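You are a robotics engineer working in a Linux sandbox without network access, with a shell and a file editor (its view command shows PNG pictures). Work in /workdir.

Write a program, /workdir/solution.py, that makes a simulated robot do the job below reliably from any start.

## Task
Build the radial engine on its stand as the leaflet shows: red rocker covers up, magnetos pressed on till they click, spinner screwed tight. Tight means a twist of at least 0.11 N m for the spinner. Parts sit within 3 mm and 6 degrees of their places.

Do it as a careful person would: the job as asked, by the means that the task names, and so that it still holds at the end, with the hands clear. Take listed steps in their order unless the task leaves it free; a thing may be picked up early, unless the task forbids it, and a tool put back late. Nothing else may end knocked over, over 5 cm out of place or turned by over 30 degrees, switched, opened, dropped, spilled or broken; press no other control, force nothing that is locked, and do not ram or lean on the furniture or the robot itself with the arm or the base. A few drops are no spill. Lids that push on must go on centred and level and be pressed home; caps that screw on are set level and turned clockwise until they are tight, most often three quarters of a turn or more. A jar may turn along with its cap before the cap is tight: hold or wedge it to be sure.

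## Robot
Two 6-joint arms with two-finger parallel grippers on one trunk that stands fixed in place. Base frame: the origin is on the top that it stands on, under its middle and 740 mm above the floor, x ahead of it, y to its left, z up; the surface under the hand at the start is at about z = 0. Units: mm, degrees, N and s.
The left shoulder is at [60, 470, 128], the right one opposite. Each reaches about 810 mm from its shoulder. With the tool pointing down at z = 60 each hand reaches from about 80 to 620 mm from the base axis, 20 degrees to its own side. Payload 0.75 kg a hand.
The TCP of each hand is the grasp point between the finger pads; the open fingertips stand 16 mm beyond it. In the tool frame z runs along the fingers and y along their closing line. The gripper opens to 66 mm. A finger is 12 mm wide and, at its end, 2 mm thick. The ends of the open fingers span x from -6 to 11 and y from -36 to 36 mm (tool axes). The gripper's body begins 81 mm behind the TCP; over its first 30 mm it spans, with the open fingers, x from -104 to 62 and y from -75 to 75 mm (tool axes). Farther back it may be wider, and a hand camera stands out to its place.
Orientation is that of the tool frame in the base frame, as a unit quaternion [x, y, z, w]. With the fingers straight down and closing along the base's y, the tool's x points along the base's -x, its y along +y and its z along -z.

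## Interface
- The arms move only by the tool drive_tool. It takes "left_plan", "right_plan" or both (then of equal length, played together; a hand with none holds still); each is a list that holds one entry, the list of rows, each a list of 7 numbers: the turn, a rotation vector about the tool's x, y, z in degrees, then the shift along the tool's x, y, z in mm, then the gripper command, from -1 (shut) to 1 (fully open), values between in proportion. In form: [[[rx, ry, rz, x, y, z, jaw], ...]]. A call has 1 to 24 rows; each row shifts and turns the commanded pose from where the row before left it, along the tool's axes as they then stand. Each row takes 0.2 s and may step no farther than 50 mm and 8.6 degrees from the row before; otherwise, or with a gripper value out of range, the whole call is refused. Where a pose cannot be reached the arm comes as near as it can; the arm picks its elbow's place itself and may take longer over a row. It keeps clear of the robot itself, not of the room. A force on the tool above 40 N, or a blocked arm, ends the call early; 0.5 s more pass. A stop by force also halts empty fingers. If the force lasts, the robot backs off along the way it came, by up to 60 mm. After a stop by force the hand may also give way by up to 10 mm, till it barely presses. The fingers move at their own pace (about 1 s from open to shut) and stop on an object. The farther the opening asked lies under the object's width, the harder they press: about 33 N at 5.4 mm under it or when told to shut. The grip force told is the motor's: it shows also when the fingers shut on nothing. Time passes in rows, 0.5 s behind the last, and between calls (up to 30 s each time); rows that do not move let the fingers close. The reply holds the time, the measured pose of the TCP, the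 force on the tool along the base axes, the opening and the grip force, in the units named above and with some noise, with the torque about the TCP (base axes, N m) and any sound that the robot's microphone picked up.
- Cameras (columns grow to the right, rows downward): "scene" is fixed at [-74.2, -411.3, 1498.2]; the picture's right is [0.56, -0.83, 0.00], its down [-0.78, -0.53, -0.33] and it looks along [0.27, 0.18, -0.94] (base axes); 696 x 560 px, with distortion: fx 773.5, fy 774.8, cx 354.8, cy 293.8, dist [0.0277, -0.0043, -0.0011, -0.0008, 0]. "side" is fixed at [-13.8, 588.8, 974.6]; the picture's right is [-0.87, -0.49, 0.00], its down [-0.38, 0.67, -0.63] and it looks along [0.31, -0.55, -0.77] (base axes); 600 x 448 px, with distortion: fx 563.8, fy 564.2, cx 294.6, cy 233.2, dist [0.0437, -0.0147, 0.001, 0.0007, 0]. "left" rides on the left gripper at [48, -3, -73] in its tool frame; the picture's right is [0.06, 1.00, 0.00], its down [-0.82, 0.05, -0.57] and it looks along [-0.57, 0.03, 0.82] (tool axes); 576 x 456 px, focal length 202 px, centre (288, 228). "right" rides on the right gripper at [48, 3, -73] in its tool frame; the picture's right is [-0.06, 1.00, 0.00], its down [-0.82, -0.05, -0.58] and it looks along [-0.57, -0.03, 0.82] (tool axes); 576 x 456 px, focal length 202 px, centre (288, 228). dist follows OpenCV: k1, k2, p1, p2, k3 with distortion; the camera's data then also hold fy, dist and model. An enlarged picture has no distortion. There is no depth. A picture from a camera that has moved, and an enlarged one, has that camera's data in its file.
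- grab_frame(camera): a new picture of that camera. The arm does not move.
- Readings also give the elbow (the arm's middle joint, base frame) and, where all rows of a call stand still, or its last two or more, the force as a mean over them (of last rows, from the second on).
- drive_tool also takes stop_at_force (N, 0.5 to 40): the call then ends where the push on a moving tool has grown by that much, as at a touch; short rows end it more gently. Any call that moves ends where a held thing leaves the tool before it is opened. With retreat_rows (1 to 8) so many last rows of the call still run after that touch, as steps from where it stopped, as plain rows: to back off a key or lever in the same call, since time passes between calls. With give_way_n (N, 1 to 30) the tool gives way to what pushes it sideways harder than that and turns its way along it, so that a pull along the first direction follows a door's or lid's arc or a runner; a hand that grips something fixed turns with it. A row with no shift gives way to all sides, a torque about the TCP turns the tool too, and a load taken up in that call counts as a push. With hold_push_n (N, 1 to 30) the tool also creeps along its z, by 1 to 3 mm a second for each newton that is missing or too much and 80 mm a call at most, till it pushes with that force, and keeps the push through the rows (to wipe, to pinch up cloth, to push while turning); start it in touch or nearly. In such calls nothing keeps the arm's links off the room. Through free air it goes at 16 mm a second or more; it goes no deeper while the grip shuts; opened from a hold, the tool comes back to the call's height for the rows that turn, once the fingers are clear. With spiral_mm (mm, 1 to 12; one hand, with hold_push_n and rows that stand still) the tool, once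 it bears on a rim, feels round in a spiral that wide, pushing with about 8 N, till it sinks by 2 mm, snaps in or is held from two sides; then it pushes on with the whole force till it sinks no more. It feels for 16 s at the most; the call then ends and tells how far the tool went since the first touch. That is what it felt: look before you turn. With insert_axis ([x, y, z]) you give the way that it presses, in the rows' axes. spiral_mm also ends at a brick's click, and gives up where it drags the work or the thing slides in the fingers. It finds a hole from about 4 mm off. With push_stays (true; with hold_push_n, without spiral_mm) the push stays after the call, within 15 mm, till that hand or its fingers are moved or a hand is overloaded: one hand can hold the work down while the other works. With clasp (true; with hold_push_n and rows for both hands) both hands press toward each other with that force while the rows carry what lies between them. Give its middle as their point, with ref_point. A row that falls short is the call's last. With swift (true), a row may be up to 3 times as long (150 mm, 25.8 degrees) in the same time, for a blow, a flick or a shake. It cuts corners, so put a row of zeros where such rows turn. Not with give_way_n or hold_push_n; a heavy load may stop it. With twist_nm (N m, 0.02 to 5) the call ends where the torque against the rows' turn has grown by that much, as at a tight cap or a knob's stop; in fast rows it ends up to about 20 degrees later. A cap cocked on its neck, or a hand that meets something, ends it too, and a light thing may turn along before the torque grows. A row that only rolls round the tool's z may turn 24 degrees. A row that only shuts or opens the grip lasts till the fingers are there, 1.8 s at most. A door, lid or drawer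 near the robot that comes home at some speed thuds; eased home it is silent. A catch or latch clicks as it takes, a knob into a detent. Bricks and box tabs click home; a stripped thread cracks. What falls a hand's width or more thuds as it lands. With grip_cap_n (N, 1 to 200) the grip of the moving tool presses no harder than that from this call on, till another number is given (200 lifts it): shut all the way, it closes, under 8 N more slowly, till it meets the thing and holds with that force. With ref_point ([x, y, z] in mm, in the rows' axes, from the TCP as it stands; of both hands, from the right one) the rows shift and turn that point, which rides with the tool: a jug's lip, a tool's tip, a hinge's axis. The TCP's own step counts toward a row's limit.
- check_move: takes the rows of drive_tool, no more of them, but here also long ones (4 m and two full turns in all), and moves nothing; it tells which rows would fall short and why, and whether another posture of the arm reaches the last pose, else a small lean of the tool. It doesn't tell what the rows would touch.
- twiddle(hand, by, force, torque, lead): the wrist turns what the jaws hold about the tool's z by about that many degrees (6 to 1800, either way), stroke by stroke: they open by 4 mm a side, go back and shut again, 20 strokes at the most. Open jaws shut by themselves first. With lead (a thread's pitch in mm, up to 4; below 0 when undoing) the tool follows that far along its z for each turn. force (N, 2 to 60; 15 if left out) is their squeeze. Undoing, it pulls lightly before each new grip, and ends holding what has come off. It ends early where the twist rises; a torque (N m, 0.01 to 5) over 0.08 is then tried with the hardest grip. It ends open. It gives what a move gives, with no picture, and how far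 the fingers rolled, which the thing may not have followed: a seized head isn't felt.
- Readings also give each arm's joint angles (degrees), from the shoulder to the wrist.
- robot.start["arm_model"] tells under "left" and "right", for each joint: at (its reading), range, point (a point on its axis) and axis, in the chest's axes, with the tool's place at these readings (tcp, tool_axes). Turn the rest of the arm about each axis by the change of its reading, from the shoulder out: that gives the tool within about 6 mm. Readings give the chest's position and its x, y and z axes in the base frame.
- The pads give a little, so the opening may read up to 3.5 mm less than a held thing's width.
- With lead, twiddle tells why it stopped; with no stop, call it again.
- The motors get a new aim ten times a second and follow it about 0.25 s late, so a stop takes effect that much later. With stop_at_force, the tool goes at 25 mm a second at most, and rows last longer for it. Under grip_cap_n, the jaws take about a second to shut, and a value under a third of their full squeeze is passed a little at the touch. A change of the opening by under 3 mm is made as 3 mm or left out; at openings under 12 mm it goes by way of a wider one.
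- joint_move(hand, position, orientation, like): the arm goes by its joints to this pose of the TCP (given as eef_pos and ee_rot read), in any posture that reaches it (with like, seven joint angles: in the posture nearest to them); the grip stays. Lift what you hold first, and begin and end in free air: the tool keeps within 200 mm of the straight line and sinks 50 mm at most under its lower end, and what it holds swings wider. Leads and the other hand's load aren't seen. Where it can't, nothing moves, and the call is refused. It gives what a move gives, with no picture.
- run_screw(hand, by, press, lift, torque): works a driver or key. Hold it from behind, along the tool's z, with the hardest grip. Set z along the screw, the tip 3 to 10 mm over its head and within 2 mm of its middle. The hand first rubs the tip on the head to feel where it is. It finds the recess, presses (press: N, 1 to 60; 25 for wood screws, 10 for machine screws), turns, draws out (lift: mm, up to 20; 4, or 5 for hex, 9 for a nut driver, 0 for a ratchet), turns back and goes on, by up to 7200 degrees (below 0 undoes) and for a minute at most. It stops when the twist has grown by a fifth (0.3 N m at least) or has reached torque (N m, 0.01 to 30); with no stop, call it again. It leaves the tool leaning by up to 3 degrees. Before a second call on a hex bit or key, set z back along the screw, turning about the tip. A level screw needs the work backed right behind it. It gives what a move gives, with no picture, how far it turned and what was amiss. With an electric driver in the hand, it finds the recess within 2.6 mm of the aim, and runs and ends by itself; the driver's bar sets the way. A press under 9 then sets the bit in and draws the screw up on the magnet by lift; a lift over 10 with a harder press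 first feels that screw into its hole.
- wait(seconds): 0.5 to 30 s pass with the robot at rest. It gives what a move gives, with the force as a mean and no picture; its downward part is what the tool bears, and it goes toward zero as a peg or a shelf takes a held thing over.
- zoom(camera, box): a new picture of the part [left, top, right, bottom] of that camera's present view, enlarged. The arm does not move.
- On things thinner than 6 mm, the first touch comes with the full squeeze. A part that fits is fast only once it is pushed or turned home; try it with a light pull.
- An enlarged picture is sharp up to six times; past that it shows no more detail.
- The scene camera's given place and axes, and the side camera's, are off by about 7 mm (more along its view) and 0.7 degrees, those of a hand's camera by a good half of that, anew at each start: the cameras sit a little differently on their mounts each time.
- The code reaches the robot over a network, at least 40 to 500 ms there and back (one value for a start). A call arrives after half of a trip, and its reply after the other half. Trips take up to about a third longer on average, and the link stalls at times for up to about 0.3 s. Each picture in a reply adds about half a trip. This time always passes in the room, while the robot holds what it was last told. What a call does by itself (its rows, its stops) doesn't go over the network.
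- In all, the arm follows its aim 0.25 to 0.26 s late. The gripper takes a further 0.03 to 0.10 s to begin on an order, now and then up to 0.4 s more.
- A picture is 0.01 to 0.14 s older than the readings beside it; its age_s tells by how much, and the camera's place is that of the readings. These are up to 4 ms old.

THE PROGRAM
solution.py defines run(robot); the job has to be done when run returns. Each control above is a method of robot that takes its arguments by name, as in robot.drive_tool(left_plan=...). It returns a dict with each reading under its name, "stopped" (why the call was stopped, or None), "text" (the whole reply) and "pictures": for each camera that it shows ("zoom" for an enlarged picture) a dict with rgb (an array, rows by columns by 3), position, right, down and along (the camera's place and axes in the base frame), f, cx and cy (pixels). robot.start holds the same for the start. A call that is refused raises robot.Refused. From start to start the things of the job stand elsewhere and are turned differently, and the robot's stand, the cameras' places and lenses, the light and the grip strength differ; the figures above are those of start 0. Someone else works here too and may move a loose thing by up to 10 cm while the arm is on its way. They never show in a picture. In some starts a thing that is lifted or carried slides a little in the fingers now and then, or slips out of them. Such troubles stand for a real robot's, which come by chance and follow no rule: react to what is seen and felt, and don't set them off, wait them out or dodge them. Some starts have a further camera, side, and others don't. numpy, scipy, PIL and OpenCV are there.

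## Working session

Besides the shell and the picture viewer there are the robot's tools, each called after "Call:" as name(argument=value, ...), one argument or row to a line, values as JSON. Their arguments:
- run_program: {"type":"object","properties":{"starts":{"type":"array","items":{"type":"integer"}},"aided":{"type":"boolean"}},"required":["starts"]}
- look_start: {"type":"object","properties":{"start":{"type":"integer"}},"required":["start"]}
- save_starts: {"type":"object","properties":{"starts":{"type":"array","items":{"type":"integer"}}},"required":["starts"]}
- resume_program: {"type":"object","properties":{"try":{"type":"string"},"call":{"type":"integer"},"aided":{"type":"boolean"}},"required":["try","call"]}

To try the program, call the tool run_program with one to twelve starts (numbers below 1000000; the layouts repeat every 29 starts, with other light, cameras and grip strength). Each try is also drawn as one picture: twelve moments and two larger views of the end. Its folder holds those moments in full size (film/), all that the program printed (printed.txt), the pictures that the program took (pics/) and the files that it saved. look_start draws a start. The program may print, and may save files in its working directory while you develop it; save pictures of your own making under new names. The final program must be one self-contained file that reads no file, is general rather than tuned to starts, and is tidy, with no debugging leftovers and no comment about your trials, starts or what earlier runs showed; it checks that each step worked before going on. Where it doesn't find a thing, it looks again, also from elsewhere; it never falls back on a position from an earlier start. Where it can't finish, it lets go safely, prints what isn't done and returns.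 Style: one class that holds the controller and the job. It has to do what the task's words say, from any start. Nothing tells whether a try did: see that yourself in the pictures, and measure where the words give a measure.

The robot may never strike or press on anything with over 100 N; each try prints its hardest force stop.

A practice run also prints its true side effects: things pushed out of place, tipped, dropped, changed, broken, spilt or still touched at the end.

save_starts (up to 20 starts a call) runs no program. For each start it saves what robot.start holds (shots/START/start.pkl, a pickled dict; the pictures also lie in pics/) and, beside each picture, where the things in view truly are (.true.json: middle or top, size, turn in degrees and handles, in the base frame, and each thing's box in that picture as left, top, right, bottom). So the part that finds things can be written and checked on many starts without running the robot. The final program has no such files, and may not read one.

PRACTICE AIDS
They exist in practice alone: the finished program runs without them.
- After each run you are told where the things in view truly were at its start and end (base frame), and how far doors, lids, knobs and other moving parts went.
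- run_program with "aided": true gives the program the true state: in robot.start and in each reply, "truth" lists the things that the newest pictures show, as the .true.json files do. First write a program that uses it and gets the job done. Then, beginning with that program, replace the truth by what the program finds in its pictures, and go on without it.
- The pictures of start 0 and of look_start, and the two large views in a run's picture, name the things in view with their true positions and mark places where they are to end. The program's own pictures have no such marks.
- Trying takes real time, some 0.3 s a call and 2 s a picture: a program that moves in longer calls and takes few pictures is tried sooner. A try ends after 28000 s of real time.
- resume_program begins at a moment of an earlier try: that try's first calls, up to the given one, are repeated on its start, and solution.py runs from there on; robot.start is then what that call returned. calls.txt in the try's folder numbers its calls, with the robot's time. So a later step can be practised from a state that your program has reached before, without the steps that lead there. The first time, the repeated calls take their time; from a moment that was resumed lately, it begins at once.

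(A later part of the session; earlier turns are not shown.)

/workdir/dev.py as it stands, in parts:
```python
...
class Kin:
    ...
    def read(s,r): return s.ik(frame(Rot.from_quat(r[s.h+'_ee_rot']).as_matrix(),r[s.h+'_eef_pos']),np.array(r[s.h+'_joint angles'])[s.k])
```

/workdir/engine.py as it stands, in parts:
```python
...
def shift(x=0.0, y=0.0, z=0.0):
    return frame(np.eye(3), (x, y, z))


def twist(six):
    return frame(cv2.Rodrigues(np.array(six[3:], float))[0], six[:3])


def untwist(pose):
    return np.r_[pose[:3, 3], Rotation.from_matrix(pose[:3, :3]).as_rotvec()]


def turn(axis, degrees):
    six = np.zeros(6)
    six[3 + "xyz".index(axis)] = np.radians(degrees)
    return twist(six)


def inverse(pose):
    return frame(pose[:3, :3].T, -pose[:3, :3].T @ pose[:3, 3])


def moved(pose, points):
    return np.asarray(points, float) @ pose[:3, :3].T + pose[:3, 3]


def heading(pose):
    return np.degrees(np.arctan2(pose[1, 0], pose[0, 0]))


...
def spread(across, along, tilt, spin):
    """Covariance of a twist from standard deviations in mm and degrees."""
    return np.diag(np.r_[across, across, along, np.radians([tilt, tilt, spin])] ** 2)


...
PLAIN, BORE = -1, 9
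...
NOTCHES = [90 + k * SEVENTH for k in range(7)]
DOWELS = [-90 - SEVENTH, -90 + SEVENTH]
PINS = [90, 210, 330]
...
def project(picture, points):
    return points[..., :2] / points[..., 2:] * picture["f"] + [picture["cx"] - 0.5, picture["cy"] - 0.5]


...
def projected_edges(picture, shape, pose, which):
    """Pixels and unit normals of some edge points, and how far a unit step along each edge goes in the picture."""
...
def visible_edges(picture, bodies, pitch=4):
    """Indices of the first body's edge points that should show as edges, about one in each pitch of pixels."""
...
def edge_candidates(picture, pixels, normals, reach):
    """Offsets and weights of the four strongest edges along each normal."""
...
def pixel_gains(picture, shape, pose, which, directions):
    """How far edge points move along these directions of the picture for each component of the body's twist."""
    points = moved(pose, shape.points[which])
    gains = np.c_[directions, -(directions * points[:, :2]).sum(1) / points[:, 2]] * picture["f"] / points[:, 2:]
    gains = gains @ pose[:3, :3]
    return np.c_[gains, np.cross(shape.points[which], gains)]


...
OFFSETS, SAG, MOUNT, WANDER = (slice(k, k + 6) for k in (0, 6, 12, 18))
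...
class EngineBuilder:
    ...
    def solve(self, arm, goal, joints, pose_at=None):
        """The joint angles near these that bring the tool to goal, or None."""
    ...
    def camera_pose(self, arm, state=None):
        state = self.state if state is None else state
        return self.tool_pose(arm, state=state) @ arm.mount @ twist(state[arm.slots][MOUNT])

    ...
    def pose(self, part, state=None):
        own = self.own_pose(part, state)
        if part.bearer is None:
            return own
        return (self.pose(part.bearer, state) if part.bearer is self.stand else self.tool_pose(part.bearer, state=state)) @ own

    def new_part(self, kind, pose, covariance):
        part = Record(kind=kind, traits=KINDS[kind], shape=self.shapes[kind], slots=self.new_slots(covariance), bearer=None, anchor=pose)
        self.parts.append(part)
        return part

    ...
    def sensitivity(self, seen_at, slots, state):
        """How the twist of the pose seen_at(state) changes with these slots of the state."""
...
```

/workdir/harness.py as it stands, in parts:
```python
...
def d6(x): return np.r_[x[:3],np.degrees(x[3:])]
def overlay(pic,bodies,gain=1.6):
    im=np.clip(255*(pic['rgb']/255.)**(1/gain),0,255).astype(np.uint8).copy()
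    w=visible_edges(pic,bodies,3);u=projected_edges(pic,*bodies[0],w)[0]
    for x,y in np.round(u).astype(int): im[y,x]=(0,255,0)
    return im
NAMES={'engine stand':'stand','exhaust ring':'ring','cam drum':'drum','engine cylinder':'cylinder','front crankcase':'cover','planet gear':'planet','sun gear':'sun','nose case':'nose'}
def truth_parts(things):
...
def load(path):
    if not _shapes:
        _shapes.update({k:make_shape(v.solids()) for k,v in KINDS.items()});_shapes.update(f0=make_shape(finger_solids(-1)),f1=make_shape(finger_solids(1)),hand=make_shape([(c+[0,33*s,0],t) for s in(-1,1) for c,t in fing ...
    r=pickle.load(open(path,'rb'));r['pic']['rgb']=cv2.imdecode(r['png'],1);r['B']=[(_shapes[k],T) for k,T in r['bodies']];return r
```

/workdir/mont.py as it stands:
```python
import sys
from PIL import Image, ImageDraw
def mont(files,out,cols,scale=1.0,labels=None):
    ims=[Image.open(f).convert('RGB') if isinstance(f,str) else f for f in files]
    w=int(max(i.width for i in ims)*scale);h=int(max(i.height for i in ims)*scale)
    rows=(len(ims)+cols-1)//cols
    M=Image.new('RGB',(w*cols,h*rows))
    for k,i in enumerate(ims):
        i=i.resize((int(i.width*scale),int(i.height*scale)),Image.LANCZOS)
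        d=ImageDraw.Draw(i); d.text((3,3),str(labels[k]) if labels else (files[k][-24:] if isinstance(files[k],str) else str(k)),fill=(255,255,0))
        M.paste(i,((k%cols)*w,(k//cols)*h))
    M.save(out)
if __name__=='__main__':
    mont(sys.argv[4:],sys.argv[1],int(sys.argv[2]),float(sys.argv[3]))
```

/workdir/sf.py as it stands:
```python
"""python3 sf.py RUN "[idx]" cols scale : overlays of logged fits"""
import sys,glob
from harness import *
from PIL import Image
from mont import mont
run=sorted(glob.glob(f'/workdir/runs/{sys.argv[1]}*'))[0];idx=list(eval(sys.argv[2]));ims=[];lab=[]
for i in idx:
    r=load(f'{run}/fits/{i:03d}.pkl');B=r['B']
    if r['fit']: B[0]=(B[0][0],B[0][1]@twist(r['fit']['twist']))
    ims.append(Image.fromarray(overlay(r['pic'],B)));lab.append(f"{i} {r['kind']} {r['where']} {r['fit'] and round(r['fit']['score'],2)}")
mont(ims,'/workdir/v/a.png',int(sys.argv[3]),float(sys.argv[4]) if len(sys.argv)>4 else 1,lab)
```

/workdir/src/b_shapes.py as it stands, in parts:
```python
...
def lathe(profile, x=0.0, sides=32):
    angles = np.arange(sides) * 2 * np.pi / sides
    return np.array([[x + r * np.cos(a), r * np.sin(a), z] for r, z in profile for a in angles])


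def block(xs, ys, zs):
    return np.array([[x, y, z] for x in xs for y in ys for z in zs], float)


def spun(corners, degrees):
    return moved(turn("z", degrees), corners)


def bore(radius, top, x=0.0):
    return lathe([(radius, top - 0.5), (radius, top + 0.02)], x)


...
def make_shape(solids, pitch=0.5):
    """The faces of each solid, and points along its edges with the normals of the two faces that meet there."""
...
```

View /workdir/v/a.png

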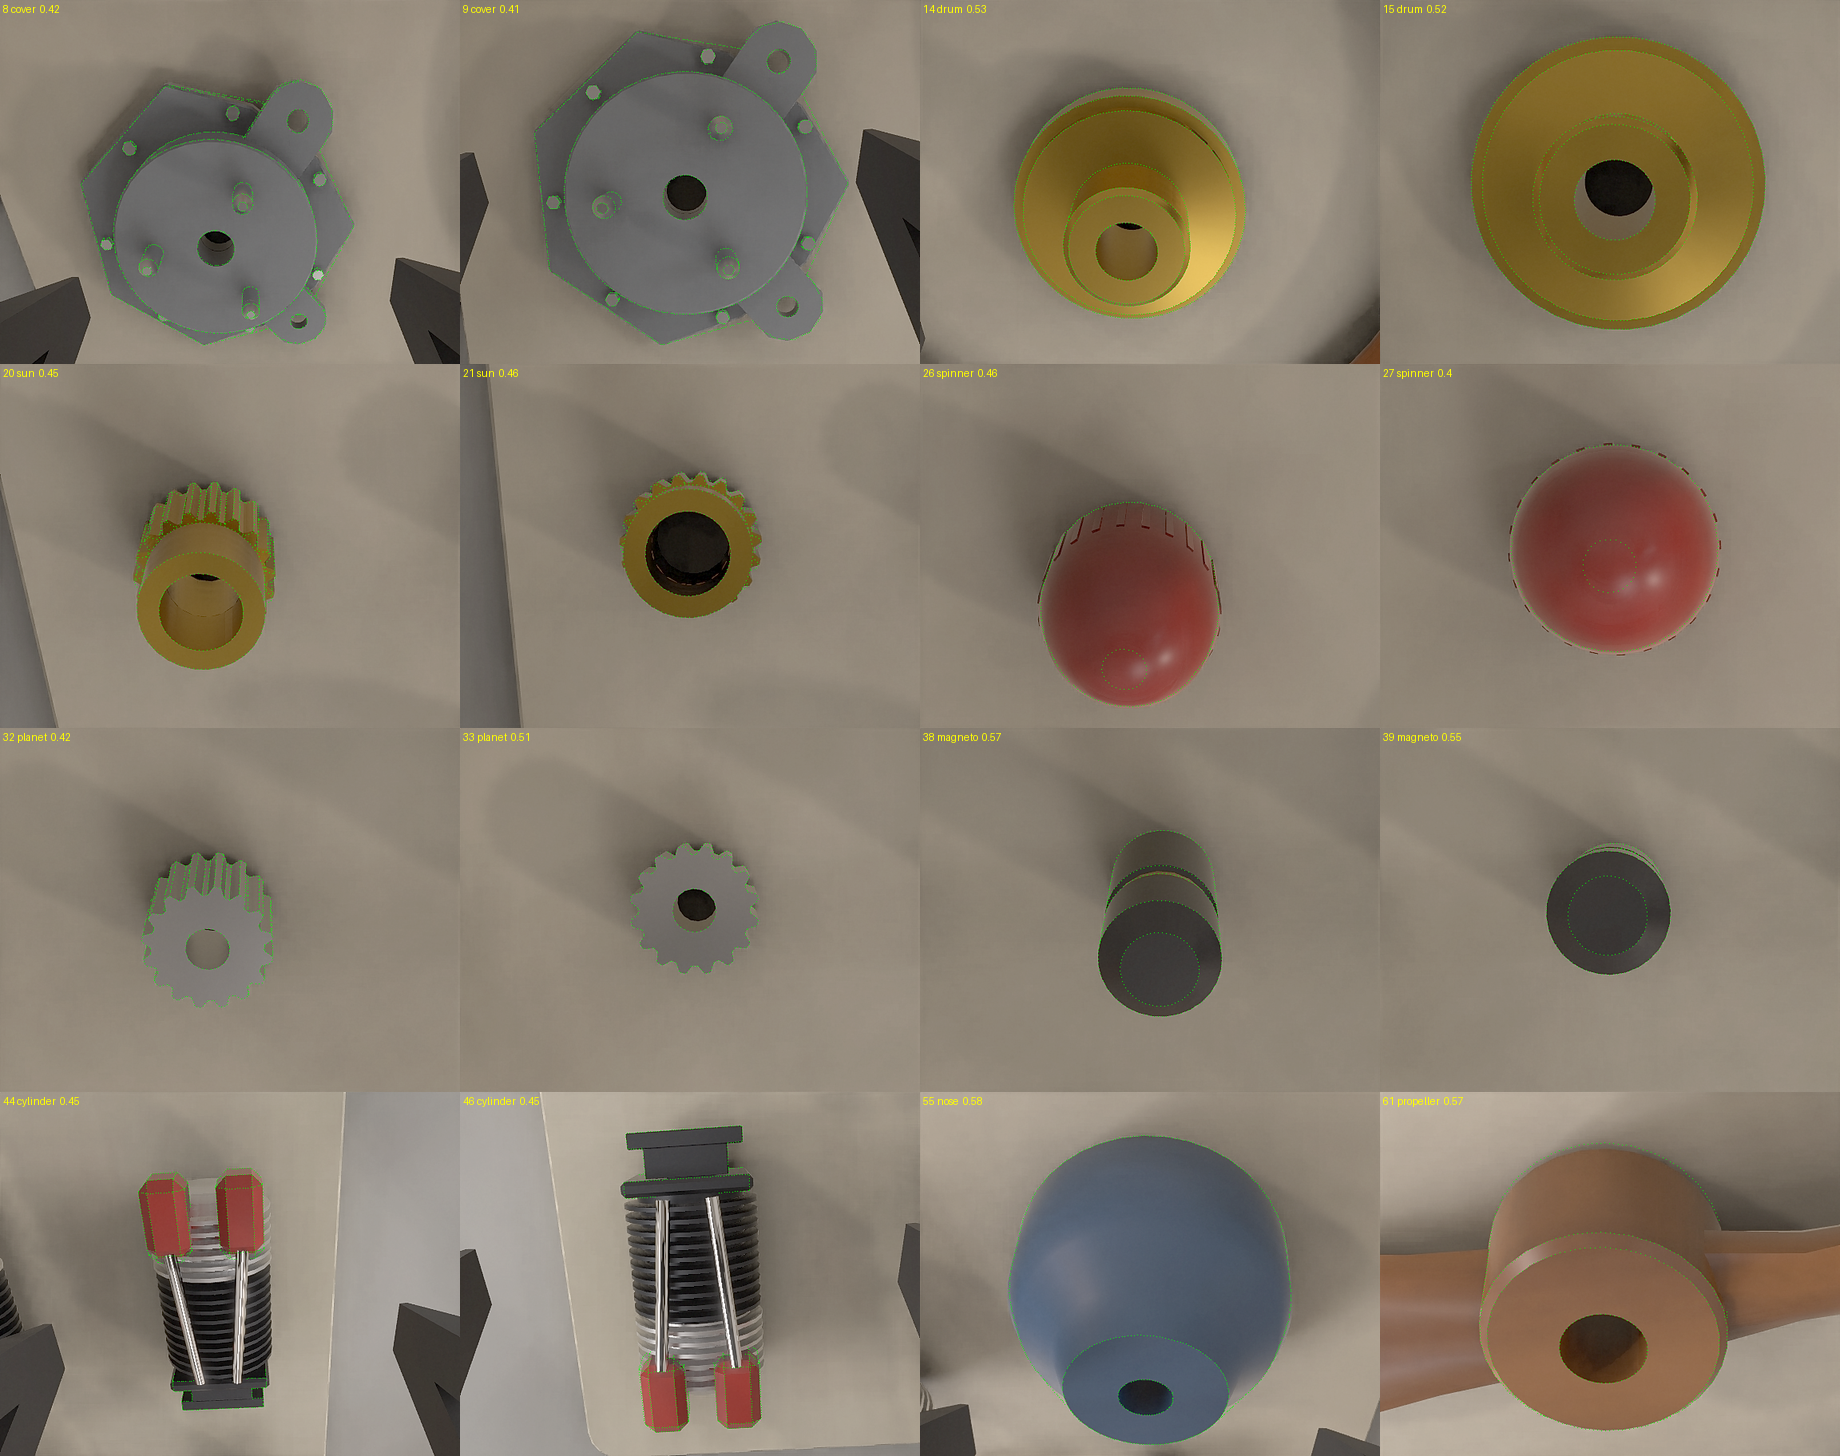

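```bash
cd /workdir; cat > ba.py <<'E'
from harness import *
import glob,types
G=lambda p:types.SimpleNamespace(**p)
def gear(g,n):
    tooth=np.vstack([block([g.r0-.2],[-g.w0,g.w0],[0,g.h]),block([g.r1],[-g.w1,g.w1],[0,g.h])])
    return [(lathe([(g.r0,0),(g.r0,g.h)]),0)]+[(spun(tooth,k*360/n),0) for k in range(n)]
def drum(g): return [(lathe([(g.r0,g.z0),(g.r0,g.h0),(g.r1,g.h1)],sides=48),0),(lathe([(g.r2,g.h1),(g.r2,g.h2),(g.r3,g.top)]),0),(bore(g.rh,g.top),BORE)]
def sun(g): return gear(g,18)+[(lathe([(g.r2,g.h),(g.r2,g.top)]),0),(bore(g.rh,g.top),BORE)]
def planet(g): return gear(g,16)+[(bore(g.rh,g.h),BORE)]
def nose(g): return [(lathe([(g.r0,g.z0),(g.r0,g.h1),(g.r2,g.h2),(g.r3,g.top)],sides=48),0),(bore(g.rh,g.top),BORE)]
def magneto(g): return [(lathe([(g.r0,g.z0),(g.r0,g.h0)]),0),(lathe([(7,g.h0),(7,g.h1)]),PLAIN),(lathe([(g.r0,g.h1),(g.r0,g.h2),(g.r2,g.top)]),0)]
def spinner(g): return [(lathe([(g.r0,g.z0),(g.r0,12.7),(g.r1,17),(g.r2,22),(g.r3,27),(g.r4,31),(g.r5,g.top-.6),(.2,g.top)]),0)]
def propeller(g):
    blade=np.vstack([block([14],[-5,5],[3,13]),block([55],[-12,12],[2,14]),block([110],[-3,3],[6,10])])
    return [(lathe([(g.r0,g.z0),(g.r0,g.h0),(g.r1,g.top)]),0),(bore(g.rh,g.top),BORE),(blade,PLAIN),(spun(blade,180),PLAIN)]
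def cover(g):
    plate=np.vstack([spun(block([g.ao],[g.ao*np.tan(np.pi/7)],[g.zb,g.hp]),a) for a in NOTCHES])
    ear=np.vstack([lathe([(g.re,g.hp),(g.re,g.he)],39,12),block([22],[-g.re,g.re],[g.hp,g.he])])
    S=[(plate,0),(lathe([(g.rb,g.hp),(g.rb,g.hb)],sides=48),0),(bore(g.rh,g.hb),BORE)]
    for a in PINS: S.append((spun(lathe([(g.rp,g.hb),(g.rp,g.zp),(1.2,g.top)],g.pp,16),a),1))
    for a in DOWELS: S+=[(spun(ear,a),0),(spun(bore(g.rhe,g.he,g.pd),a),BORE)]
    return S+[(spun(lathe([(1.77,g.hp),(1.77,g.hbo)],g.pb,6),a),1) for a in NOTCHES]
def cylinder(g):
    barrel=lambda p:lathe(p,sides=24)[:,[2,0,1]];c=g.c;k=g.kc
    fl=np.vstack([block([g.x2,g.x3],[c-g.w2,g.w2-c],[c-g.u2,g.u2-c]),block([g.x2+c,g.x3-c],[-g.w2,g.w2],[c-g.u2,g.u2-c]),block([g.x2+c,g.x3-c],[c-g.w2,g.w2-c],[-g.u2,g.u2])])
    S=[(block([g.x0,g.x1],[-g.w0,g.w0],[-g.d0,g.u0]),0),(block([g.x1,g.x2],[-g.wn,g.wn],[-g.un,g.un]),0),(fl,0),(barrel([(13.5,g.x3),(13.5,65.6)]),PLAIN),(barrel([(14,65.6),(14,78),(7,84.4)]),PLAIN)]
    r=np.vstack([block([g.kx0,g.kx1],[g.ky0+k,g.ky1-k],[g.kz0+k,g.kz1-k]),block([g.kx0+k,g.kx1-k],[g.ky0,g.ky1],[g.kz0+k,g.kz1-k]),block([g.kx0+k,g.kx1-k],[g.ky0+k,g.ky1-k],[g.kz0,g.kz1])])
    rod=np.vstack([barrel([(1.3,41.4)])+[0,4.3,13.3],barrel([(1.3,73)])+[0,7.6,14.5]])
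    for s in(-1,1): S+=[(r*[1,s,1],1),(rod*[1,s,1],PLAIN)]
    return [(v+[-58,0,g.za],t) for v,t in S]
P=dict(drum=dict(r0=22,z0=.5,h0=7,r1=20,h1=9,r2=11,h2=22,r3=10,top=23,rh=5.35),sun=dict(r0=8.4,r1=9.45,w0=1.05,w1=.42,h=12,r2=8.1,top=22,rh=5.33),planet=dict(r0=7,r1=8.05,w0=1.05,w1=.42,h=12,rh=2.7),
 nose=dict(r0=29,z0=0,h1=12,r2=26.6,h2=18.6,r3=16,top=32.3,rh=5.33),magneto=dict(r0=8,z0=0,h0=17,h1=20.5,h2=31,r2=5,top=34),spinner=dict(r0=15,z0=0,r1=14.25,r2=12.6,r3=9.8,r4=5.9,r5=2.5,top=34),
 propeller=dict(r0=15,z0=.5,h0=15,r1=14,top=16,rh=5.35),cover=dict(ao=37.3,zb=3.7,hp=7.6,re=9.1,he=11.4,rb=29,hb=18,rh=5.3,rp=2.55,zp=28.2,top=30.3,pp=17.8,rhe=2.75,pd=39,hbo=9.4,pb=34),
 cylinder=dict(x0=29.8,x1=32.7,w0=10.9,u0=7.6,d0=7.6,wn=8,un=7.5,x2=38.4,x3=41.4,w2=12,u2=12,c=.8,kx0=72.6,kx1=88.8,ky0=3,ky1=12.1,kz0=5.6,kz1=16.5,kc=2,za=14))
FIX={'x2','za'}
run=sys.argv[1];st=pickle.load(open('shots/24/start.pkl','rb'));b=EngineBuilder(types.SimpleNamespace(start=st));end=pickle.load(open(run+'/end.pkl','rb'))
for k,T in zip(end['kinds'],end['poses']):
    p=b.new_part(k,shift(T[0,3],T[1,3],0 if k=='stand' else 8)@turn('z',heading(T)),spread(5,.05,.05 if k!='cylinder' else .5,5 if k in('stand','cylinder','cover','planet','sun') else 1e-3))
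    if k=='stand': b.stand=p
b.state[:48]=end['state'][:48]
V=[]
for f in sorted(glob.glob(run+'/fits/*.pkl')):
    r=load(f)
    if r['kind']=='hand': continue
    r['T']=r['B'][0][1]@twist(r['fit']['twist']);r['w']=np.zeros(6);V.append(r)
names=[(k,n) for k in P for n in P[k] if n not in FIX];P0={k:dict(v) for k,v in P.items()};ns=len(b.state);N=ns+len(names)
for arm in (b.right,b.left):
    b.state[arm.slots[WANDER]]=0;b.doubt[arm.slots[WANDER],arm.slots[WANDER]]=1e-10
    m=arm.slots[MOUNT][:3];b.doubt[m,m]=.5**2
x0=np.zeros(ns)
for arm in (b.right,b.left): x0[arm.slots[MOUNT][:3]]=b.state[arm.slots[MOUNT][:3]]
W0=np.linalg.inv(b.doubt+1e-12*np.eye(ns))
for width in (3,2,2,1.5,1.5,1,1,1):
    SH={};DP={}
    for k in P:
        f=globals()[k];S=f(G(P[k]));SH[k]=make_shape(S);base=SH[k];DP[k]=[]
        # derivative of each edge point: interpolate from its solid's corners
        from scipy.spatial import cKDTree
        ends=[]
        for si,(c,t) in enumerate(S):
            ix=np.nonzero(base.owner==si)[0]
            if not len(ix): continue
            d=c[None]-base.points[ix][:,None];al=(d*base.ways[ix][:,None]).sum(2);off=np.linalg.norm(d-al[...,None]*base.ways[ix][:,None],axis=2)<1e-5
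            hi=np.where(off&(al>0),al,1e9);lo=np.where(off&(al<=0),-al,1e9);ends.append((si,ix,lo.argmin(1),hi.argmin(1),lo.min(1)/(lo.min(1)+hi.min(1))))
        for kk,n in names:
            if kk!=k: continue
            S2=f(G({**P[k],n:P[k][n]+1e-3}));D=np.zeros_like(base.points)
            for si,ix,i,j,t in ends: dv=(S2[si][0]-S[si][0])*1e3;D[ix]=dv[i]*(1-t[:,None])+dv[j]*t[:,None]
            DP[k].append(D)
    SH['stand']=b.shapes['stand'];DP['stand']=[]
    H=np.zeros((N,N));g=np.zeros(N);H[:ns,:ns]=W0;g[:ns]=-W0@(b.state-x0)
    for i,(k,n) in enumerate(names): H[ns+i,ns+i]=1/1.**2;g[ns+i]=(P0[k][n]-P[k][n])
    keep=[]
    for r in V:
        k=r['kind'];sh=SH[k];pic=r['pic'];w=visible_edges(pic,[(sh,r['T'])]+r['B'][1:]);u,n,_=projected_edges(pic,sh,r['T'],w);d,s=edge_candidates(pic,u,n,int(2.5*width+3))
        J=pixel_gains(pic,sh,r['T'],w,n);A=np.c_[J,np.array([(J[:,:3]*D[w]).sum(1) for D in DP[k]]).T.reshape(len(w),-1)]
        v=s*np.exp(-.5*(d/width)**2);tot=v.sum(1);tr=tot/(tot+.15)/width**2/2;z=(v*d).sum(1)/(tot+1e-12);r['rms']=np.sqrt((tr*z*z).sum()/tr.sum())
        arm=b.right if r['arm']=='right' else b.left;arm.joints=r['joints'];part=b.parts[r['index']]
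        seen=lambda x:inverse(b.camera_pose(arm,x))@b.pose(part,x);Gs=b.sensitivity(seen,np.r_[arm.slots,part.slots],b.state);Gw=Gs[:,arm.slots[WANDER]];Wk=np.linalg.inv(Gw@spread(.3,.3,.1,.1)@Gw.T)
        e=untwist(inverse(seen(b.state))@r['T']);r['e']=np.linalg.solve(Gw,e)
        M=np.zeros((len(w),6+N));M[:,:6]=A[:,:6];M[:,[6+ns+i for i,(kk,_) in enumerate(names) if kk==k]]=A[:,6:]
        K=np.zeros((6,6+N));K[:,:6]=np.eye(6);K[:,6:6+ns]=-Gs
        Hv=M.T@(M*tr[:,None])+K.T@Wk@K;gv=M.T@(tr*z)-K.T@Wk@e;I=np.linalg.inv(Hv[:6,:6])
        H+=Hv[6:,6:]-Hv[6:,:6]@I@Hv[:6,6:];g+=gv[6:]-Hv[6:,:6]@I@gv[:6];keep.append((I,Hv[:6,6:],gv[:6]))
    dx=np.linalg.solve(H,g);b.state=b.state+dx[:ns]
    for i,(k,n) in enumerate(names): P[k][n]+=dx[ns+i]
    for r,(I,B,gv) in zip(V,keep): r['T']=r['T']@twist(I@(gv-B@dx))
sd=np.sqrt(np.linalg.inv(H).diagonal())[ns:]
for k in P: print(k,' '.join(f'{n}={P[k][n]:.2f}({sd[i]:.2f})' for i,(kk,n) in enumerate(names) if kk==k),'| rms',np.mean([r['rms'] for r in V if r['kind']==k]).round(2))
e=np.array([d6(r['e']) for r in V]);print('wander sd',e.std(0));print(b.state[:18],b.state[24:42]);print(d6(b.state[b.parts[6].slots]))
for k in SH: print(k,np.sqrt((np.array([d6(r['e']) for r in V if r['kind']==k])**2).mean(0)))
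from PIL import Image
from mont import mont
mont([Image.fromarray(overlay(r['pic'],[(SH[r['kind']],r['T'])]+r['B'][1:])) for r in [V[i-2] for i in (12,18,24,30,42,50,55,48)]],'v/a.png',4,.85)
E
time python3 ba.py runs/011_start24
```

```text
drum r0=21.97(0.06) z0=0.71(0.30) h0=6.76(0.29) r1=20.00(0.05) h1=8.87(0.28) r2=10.98(0.03) h2=21.75(0.26) r3=10.01(0.03) top=22.82(0.26) rh=5.34(0.02) | rms 0.45
sun r0=8.31(0.02) r1=9.37(0.01) w0=1.09(0.01) w1=0.44(0.01) h=12.35(0.04) r2=8.05(0.01) top=22.66(0.05) rh=5.28(0.01) | rms 0.88
planet r0=6.99(0.02) r1=8.04(0.02) w0=1.04(0.01) w1=0.42(0.01) h=12.03(0.04) rh=2.68(0.01) | rms 0.41
nose r0=28.93(0.17) z0=0.06(0.46) h1=11.82(0.45) r2=26.55(0.17) h2=18.18(0.45) r3=16.00(0.09) top=31.99(0.44) rh=5.31(0.03) | rms 0.49
magneto r0=7.97(0.02) z0=0.06(0.33) h0=16.09(0.29) h1=20.05(0.28) h2=30.18(0.27) r2=5.00(0.02) top=33.22(0.26) | rms 0.45
spinner r0=15.01(0.03) z0=2.08(0.12) r1=14.45(0.03) r2=13.18(0.04) r3=10.35(0.06) r4=6.20(0.11) r5=2.50(1.00) top=34.00(1.00) | rms 0.59
propeller r0=15.01(0.08) z0=1.33(0.49) h0=15.06(0.46) r1=14.00(0.08) top=16.13(0.46) rh=5.33(0.03) | rms 0.3
cover ao=37.40(0.03) zb=3.54(0.20) hp=7.50(0.17) re=9.19(0.02) he=11.41(0.17) rb=29.12(0.02) hb=17.91(0.17) rh=5.31(0.02) rp=2.55(0.01) zp=28.24(0.18) top=30.50(0.17) pp=17.90(0.02) rhe=2.72(0.02) pd=39.24(0.03) hbo=9.37(0.17) pb=34.17(0.03) | rms 0.77
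cylinder x0=29.87(0.02) x1=32.80(0.02) w0=10.88(0.03) u0=7.62(0.06) d0=7.95(0.11) wn=7.91(0.02) un=7.75(0.06) x3=41.44(0.02) w2=12.49(0.03) u2=12.05(0.05) c=0.81(0.01) kx0=72.87(0.06) kx1=88.95(0.09) ky0=2.97(0.01) ky1=11.98(0.02) kz0=5.95(0.08) kz1=16.92(0.08) kc=2.00(0.01) | rms 0.55
wander sd [0.24 0.23 0.28 0.1  0.09 0.16]
[ 0.2   0.29  0.02 -0.04 -1.47  0.35  0.    0.6   0.03 -0.42 -0.39 -0.    2.27 -1.27  1.15  0.01  0.    0.  ] [-0.74  0.15 -0.39  2.74  1.58  2.09  0.    0.06 -0.18  0.76 -0.49 -0.    1.84  1.51  1.5   0.01  0.01  0.  ]
[-0.09  0.37 -0.02  0.16 -0.19  0.03]
drum [0.19 0.31 0.11 0.04 0.07 0.01]
sun [0.27 0.19 0.29 0.24 0.16 0.5 ]
planet [0.16 0.09 0.22 0.05 0.02 0.06]
nose [0.14 0.07 0.23 0.05 0.11 0.02]
magneto [0.21 0.2  0.1  0.06 0.1  0.01]
spinner [0.16 0.1  0.25 0.03 0.03 0.01]
propeller [0.15 0.36 0.1  0.05 0.03 0.02]
cover [0.45 0.22 0.43 0.15 0.11 0.06]
cylinder [0.29 0.25 0.25 0.04 0.07 0.05]
stand [0.14 0.27 0.49 0.08 0.11 0.05]
real	0m19.391s
user	0m33.334s
sys	0m0.964s
```

View /workdir/v/a.png

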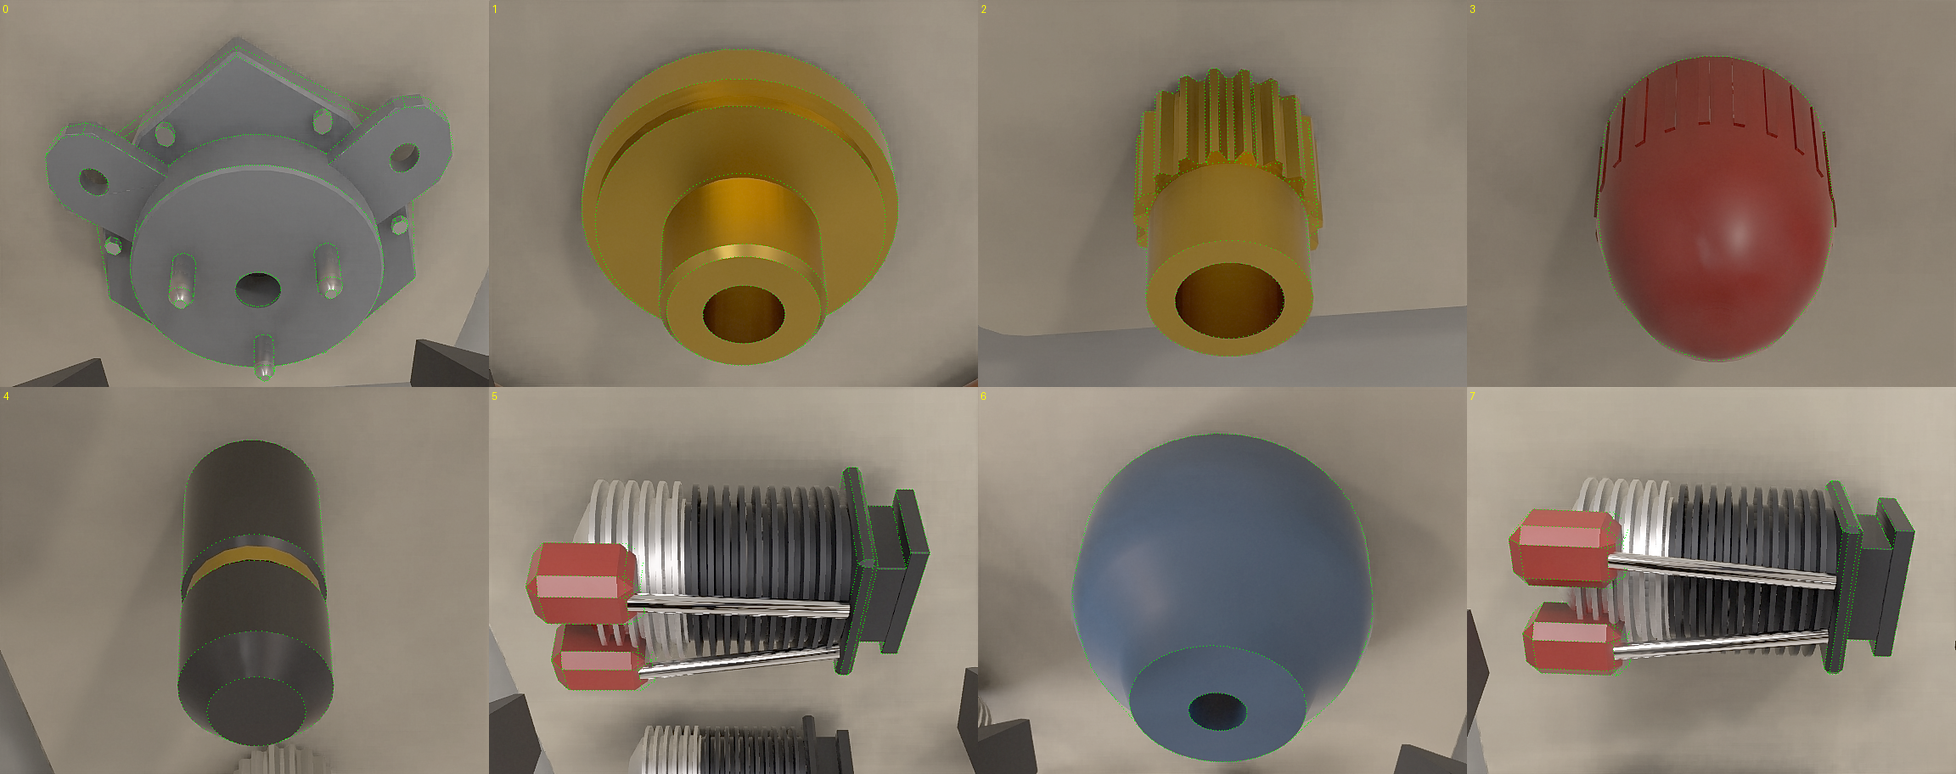

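```bash
cd /workdir; python3 - <<'E'
from harness import *
r=load('runs/011_start24/fits/021.pkl');T=r['B'][0][1]@twist(r['fit']['twist']);pic=r['pic']
a=np.radians(np.arange(0,360,.5));img=np.log(pic['rgb'].astype(np.float32)+25);img=img[...,0]-img[...,2]
for idx in (20,21,22,23,24,25):
    r=load(f'runs/011_start24/fits/{idx:03d}.pkl');T=r['B'][0][1]@twist(r['fit']['twist']);pic=r['pic'];img=np.log(pic['rgb'].astype(np.float32)+25);img=img[...,0]-img[...,2]
    u=project(pic,moved(T,np.c_[8.9*np.cos(a),8.9*np.sin(a),a*0+12])).astype(np.float32);v=cv2.remap(img,u[None,:,0],u[None,:,1],1)[0]
    v=v-np.convolve(np.r_[v[-20:],v,v[:19]],np.ones(40)/40,'valid');print(np.abs(np.fft.rfft(v))[15:24].round(1))
E
python3 - <<'E'
s=open('/workdir/ba.py').read()
s=s.replace("""plate=np.vstack([spun(block([g.ao],[g.ao*np.tan(np.pi/7)],[g.zb,g.hp]),a) for a in NOTCHES])""","""t=np.tan(np.pi/7);plate=np.vstack([spun(np.array([[g.ao,g.ao*t,g.zb],[g.ao,g.ao*t,g.hp0],[g.ao2,g.ao2*t,g.hp]]),a) for a in NOTCHES])""")
s=s.replace("lathe([(g.rb,g.hp),(g.rb,g.hb)],sides=48)","lathe([(g.rb,g.hp),(g.rb,g.hb0),(g.rb2,g.hb)],sides=48)").replace("cover=dict(ao=37.3,zb=3.7,","cover=dict(ao=38,ao2=37.2,hp0=6.8,hb0=17.2,rb2=28.2,zb=2.5,")
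s=s.replace("lathe([(g.re,g.hp),(g.re,g.he)],39,12),block([22],[-g.re,g.re],[g.hp,g.he])","lathe([(g.re,g.ze),(g.re,g.he)],g.pd,12),block([22],[-g.re,g.re],[g.ze,g.he])").replace("re=9.1,","re=9.1,ze=7.6,")
open('/workdir/ba.py','w').write(s)
E
python3 sf.py 011 "[12,13,11]" 3 1.1; python3 - <<'E'
import sys;sys.path.insert(0,'/workdir')
from harness import *
from PIL import Image
from mont import mont
ims=[]
for i in (12,21):
    im=load(f'/workdir/runs/011_start24/fits/{i:03d}.pkl')['pic']['rgb'];im=np.clip(im*2.2,0,255).astype(np.uint8);ims.append(Image.fromarray(im if i==12 else cv2.resize(im[114:342,144:432],None,fx=2,fy=2)))
mont(ims,'/workdir/v/a.png',2,1.6)
E
```

```text
[ 7.5  1.7 14.  22.5 57.4 25.7 15.9  4.4 15. ]
[  8.   12.8   0.8  68.7 103.5  46.8  18.2  14.1  11. ]
[ 6.4  5.8  7.1 25.7 45.  24.1  2.6  9.9 11.1]
[10.4  4.8 13.3  8.1 32.1  9.9  4.2 10.  14.9]
[ 6.7 11.8 14.  16.4 23.6 17.2 14.4 16.1  6. ]
[13.9  3.9  9.7 16.9 45.7 16.6  4.8 13.9  9.4]
```

View /workdir/v/a.png

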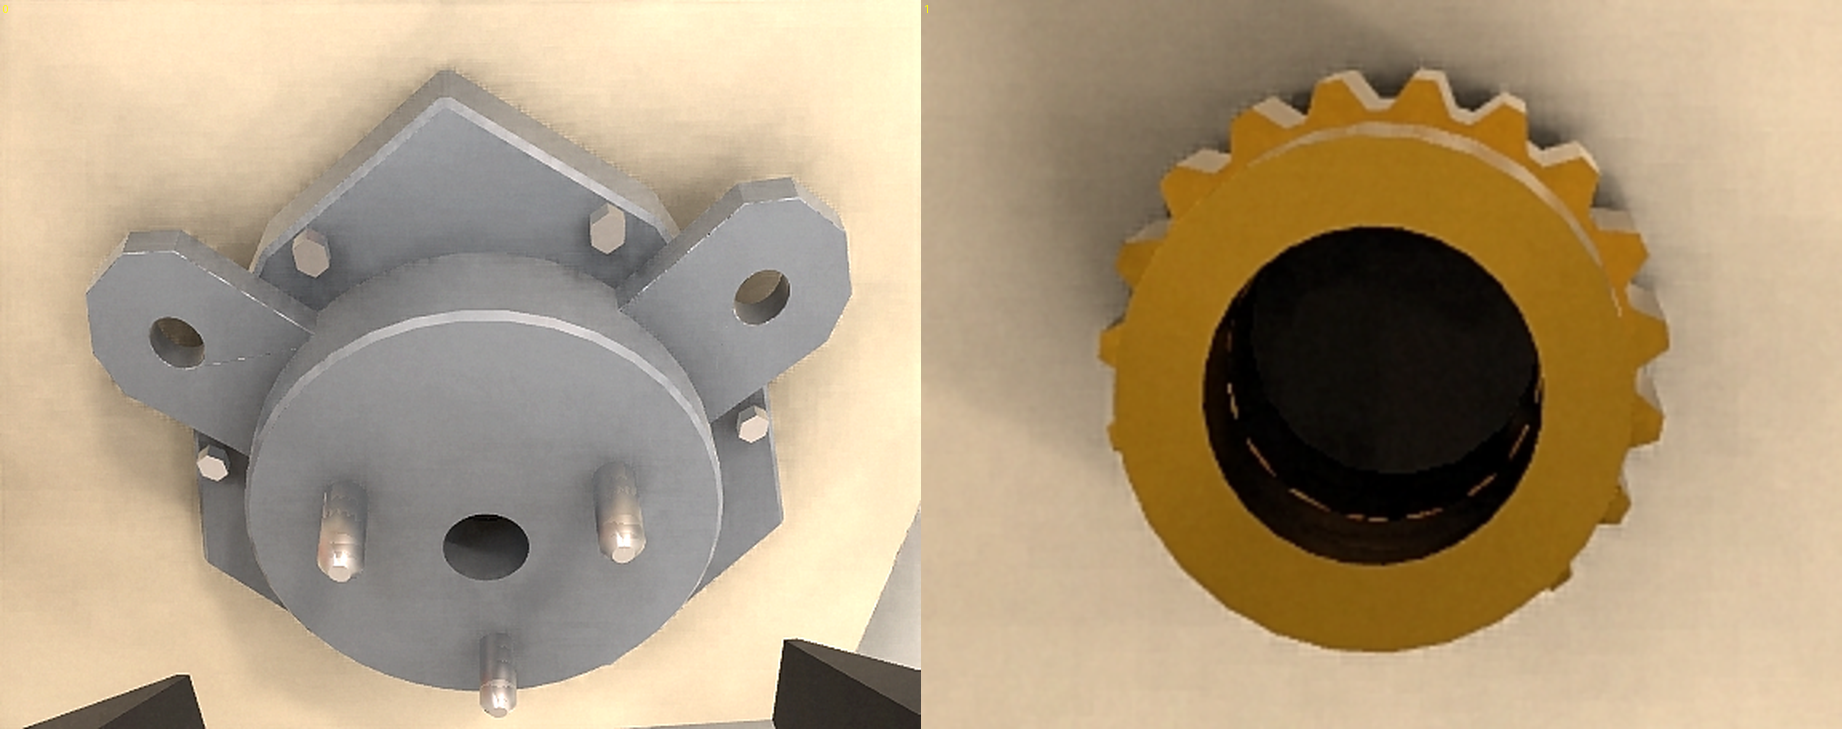

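```bash
cd /workdir; ls; wc -l src/*.py; cat mk.sh; cat src/a_geometry.py
```

```text
__pycache__
ba.py
dev.py
engine.py
geo.py
harness.py
mk.sh
models.py
mont.py
pics
plot.py
runs
sf.py
shots
showlog.py
solution.py
src
start0
stats.py
t1.py
t2.py
t3.py
t4.py
t5.py
t6.py
t7.py
v
   70 src/a_geometry.py
  158 src/b_shapes.py
  188 src/c_vision.py
   13 src/d_kinds.py
  287 src/e_core.py
  716 total
#!/bin/bash
cd /workdir; cat src/[a-z]_*.py > engine.py
"""Builds the model radial engine on its stand, in the order of its leaflet.

The parts are found by their colours, then measured by fitting the edges of their shapes to pictures
of the hand cameras. One Kalman filter holds the places of all parts together with the errors of the
arms and of their cameras, so that every picture also calibrates the arm that took it.
Poses are 4 x 4 matrices in mm; angles are in degrees, except in six-number twists (radians).
"""
from types import SimpleNamespace as Record

import cv2
import numpy as np
from scipy.spatial import ConvexHull
from scipy.spatial.transform import Rotation


# ---------------------------------------------------------------- poses

def frame(axes, origin=(0, 0, 0)):
    pose = np.eye(4)
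    pose[:3, :3], pose[:3, 3] = axes, origin
    return pose


def shift(x=0.0, y=0.0, z=0.0):
    return frame(np.eye(3), (x, y, z))


def twist(six):
    return frame(cv2.Rodrigues(np.array(six[3:], float))[0], six[:3])


def untwist(pose):
    return np.r_[pose[:3, 3], Rotation.from_matrix(pose[:3, :3]).as_rotvec()]


def turn(axis, degrees):
    six = np.zeros(6)
    six[3 + "xyz".index(axis)] = np.radians(degrees)
    return twist(six)


def inverse(pose):
    return frame(pose[:3, :3].T, -pose[:3, :3].T @ pose[:3, 3])


def moved(pose, points):
    return np.asarray(points, float) @ pose[:3, :3].T + pose[:3, 3]


def heading(pose):
    return np.degrees(np.arctan2(pose[1, 0], pose[0, 0]))


def lean(pose):
    return np.degrees(np.arccos(np.clip(pose[2, 2], -1, 1)))


def wrapped(degrees, period=360.0):
    return (degrees + period / 2) % period - period / 2


def squared_up(axes):
    u, _, v = np.linalg.svd(np.array(axes, float).T)
    return u @ v


def spread(across, along, tilt, spin):
    """Covariance of a twist from standard deviations in mm and degrees."""
    return np.diag(np.r_[across, across, along, np.radians([tilt, tilt, spin])] ** 2)
```

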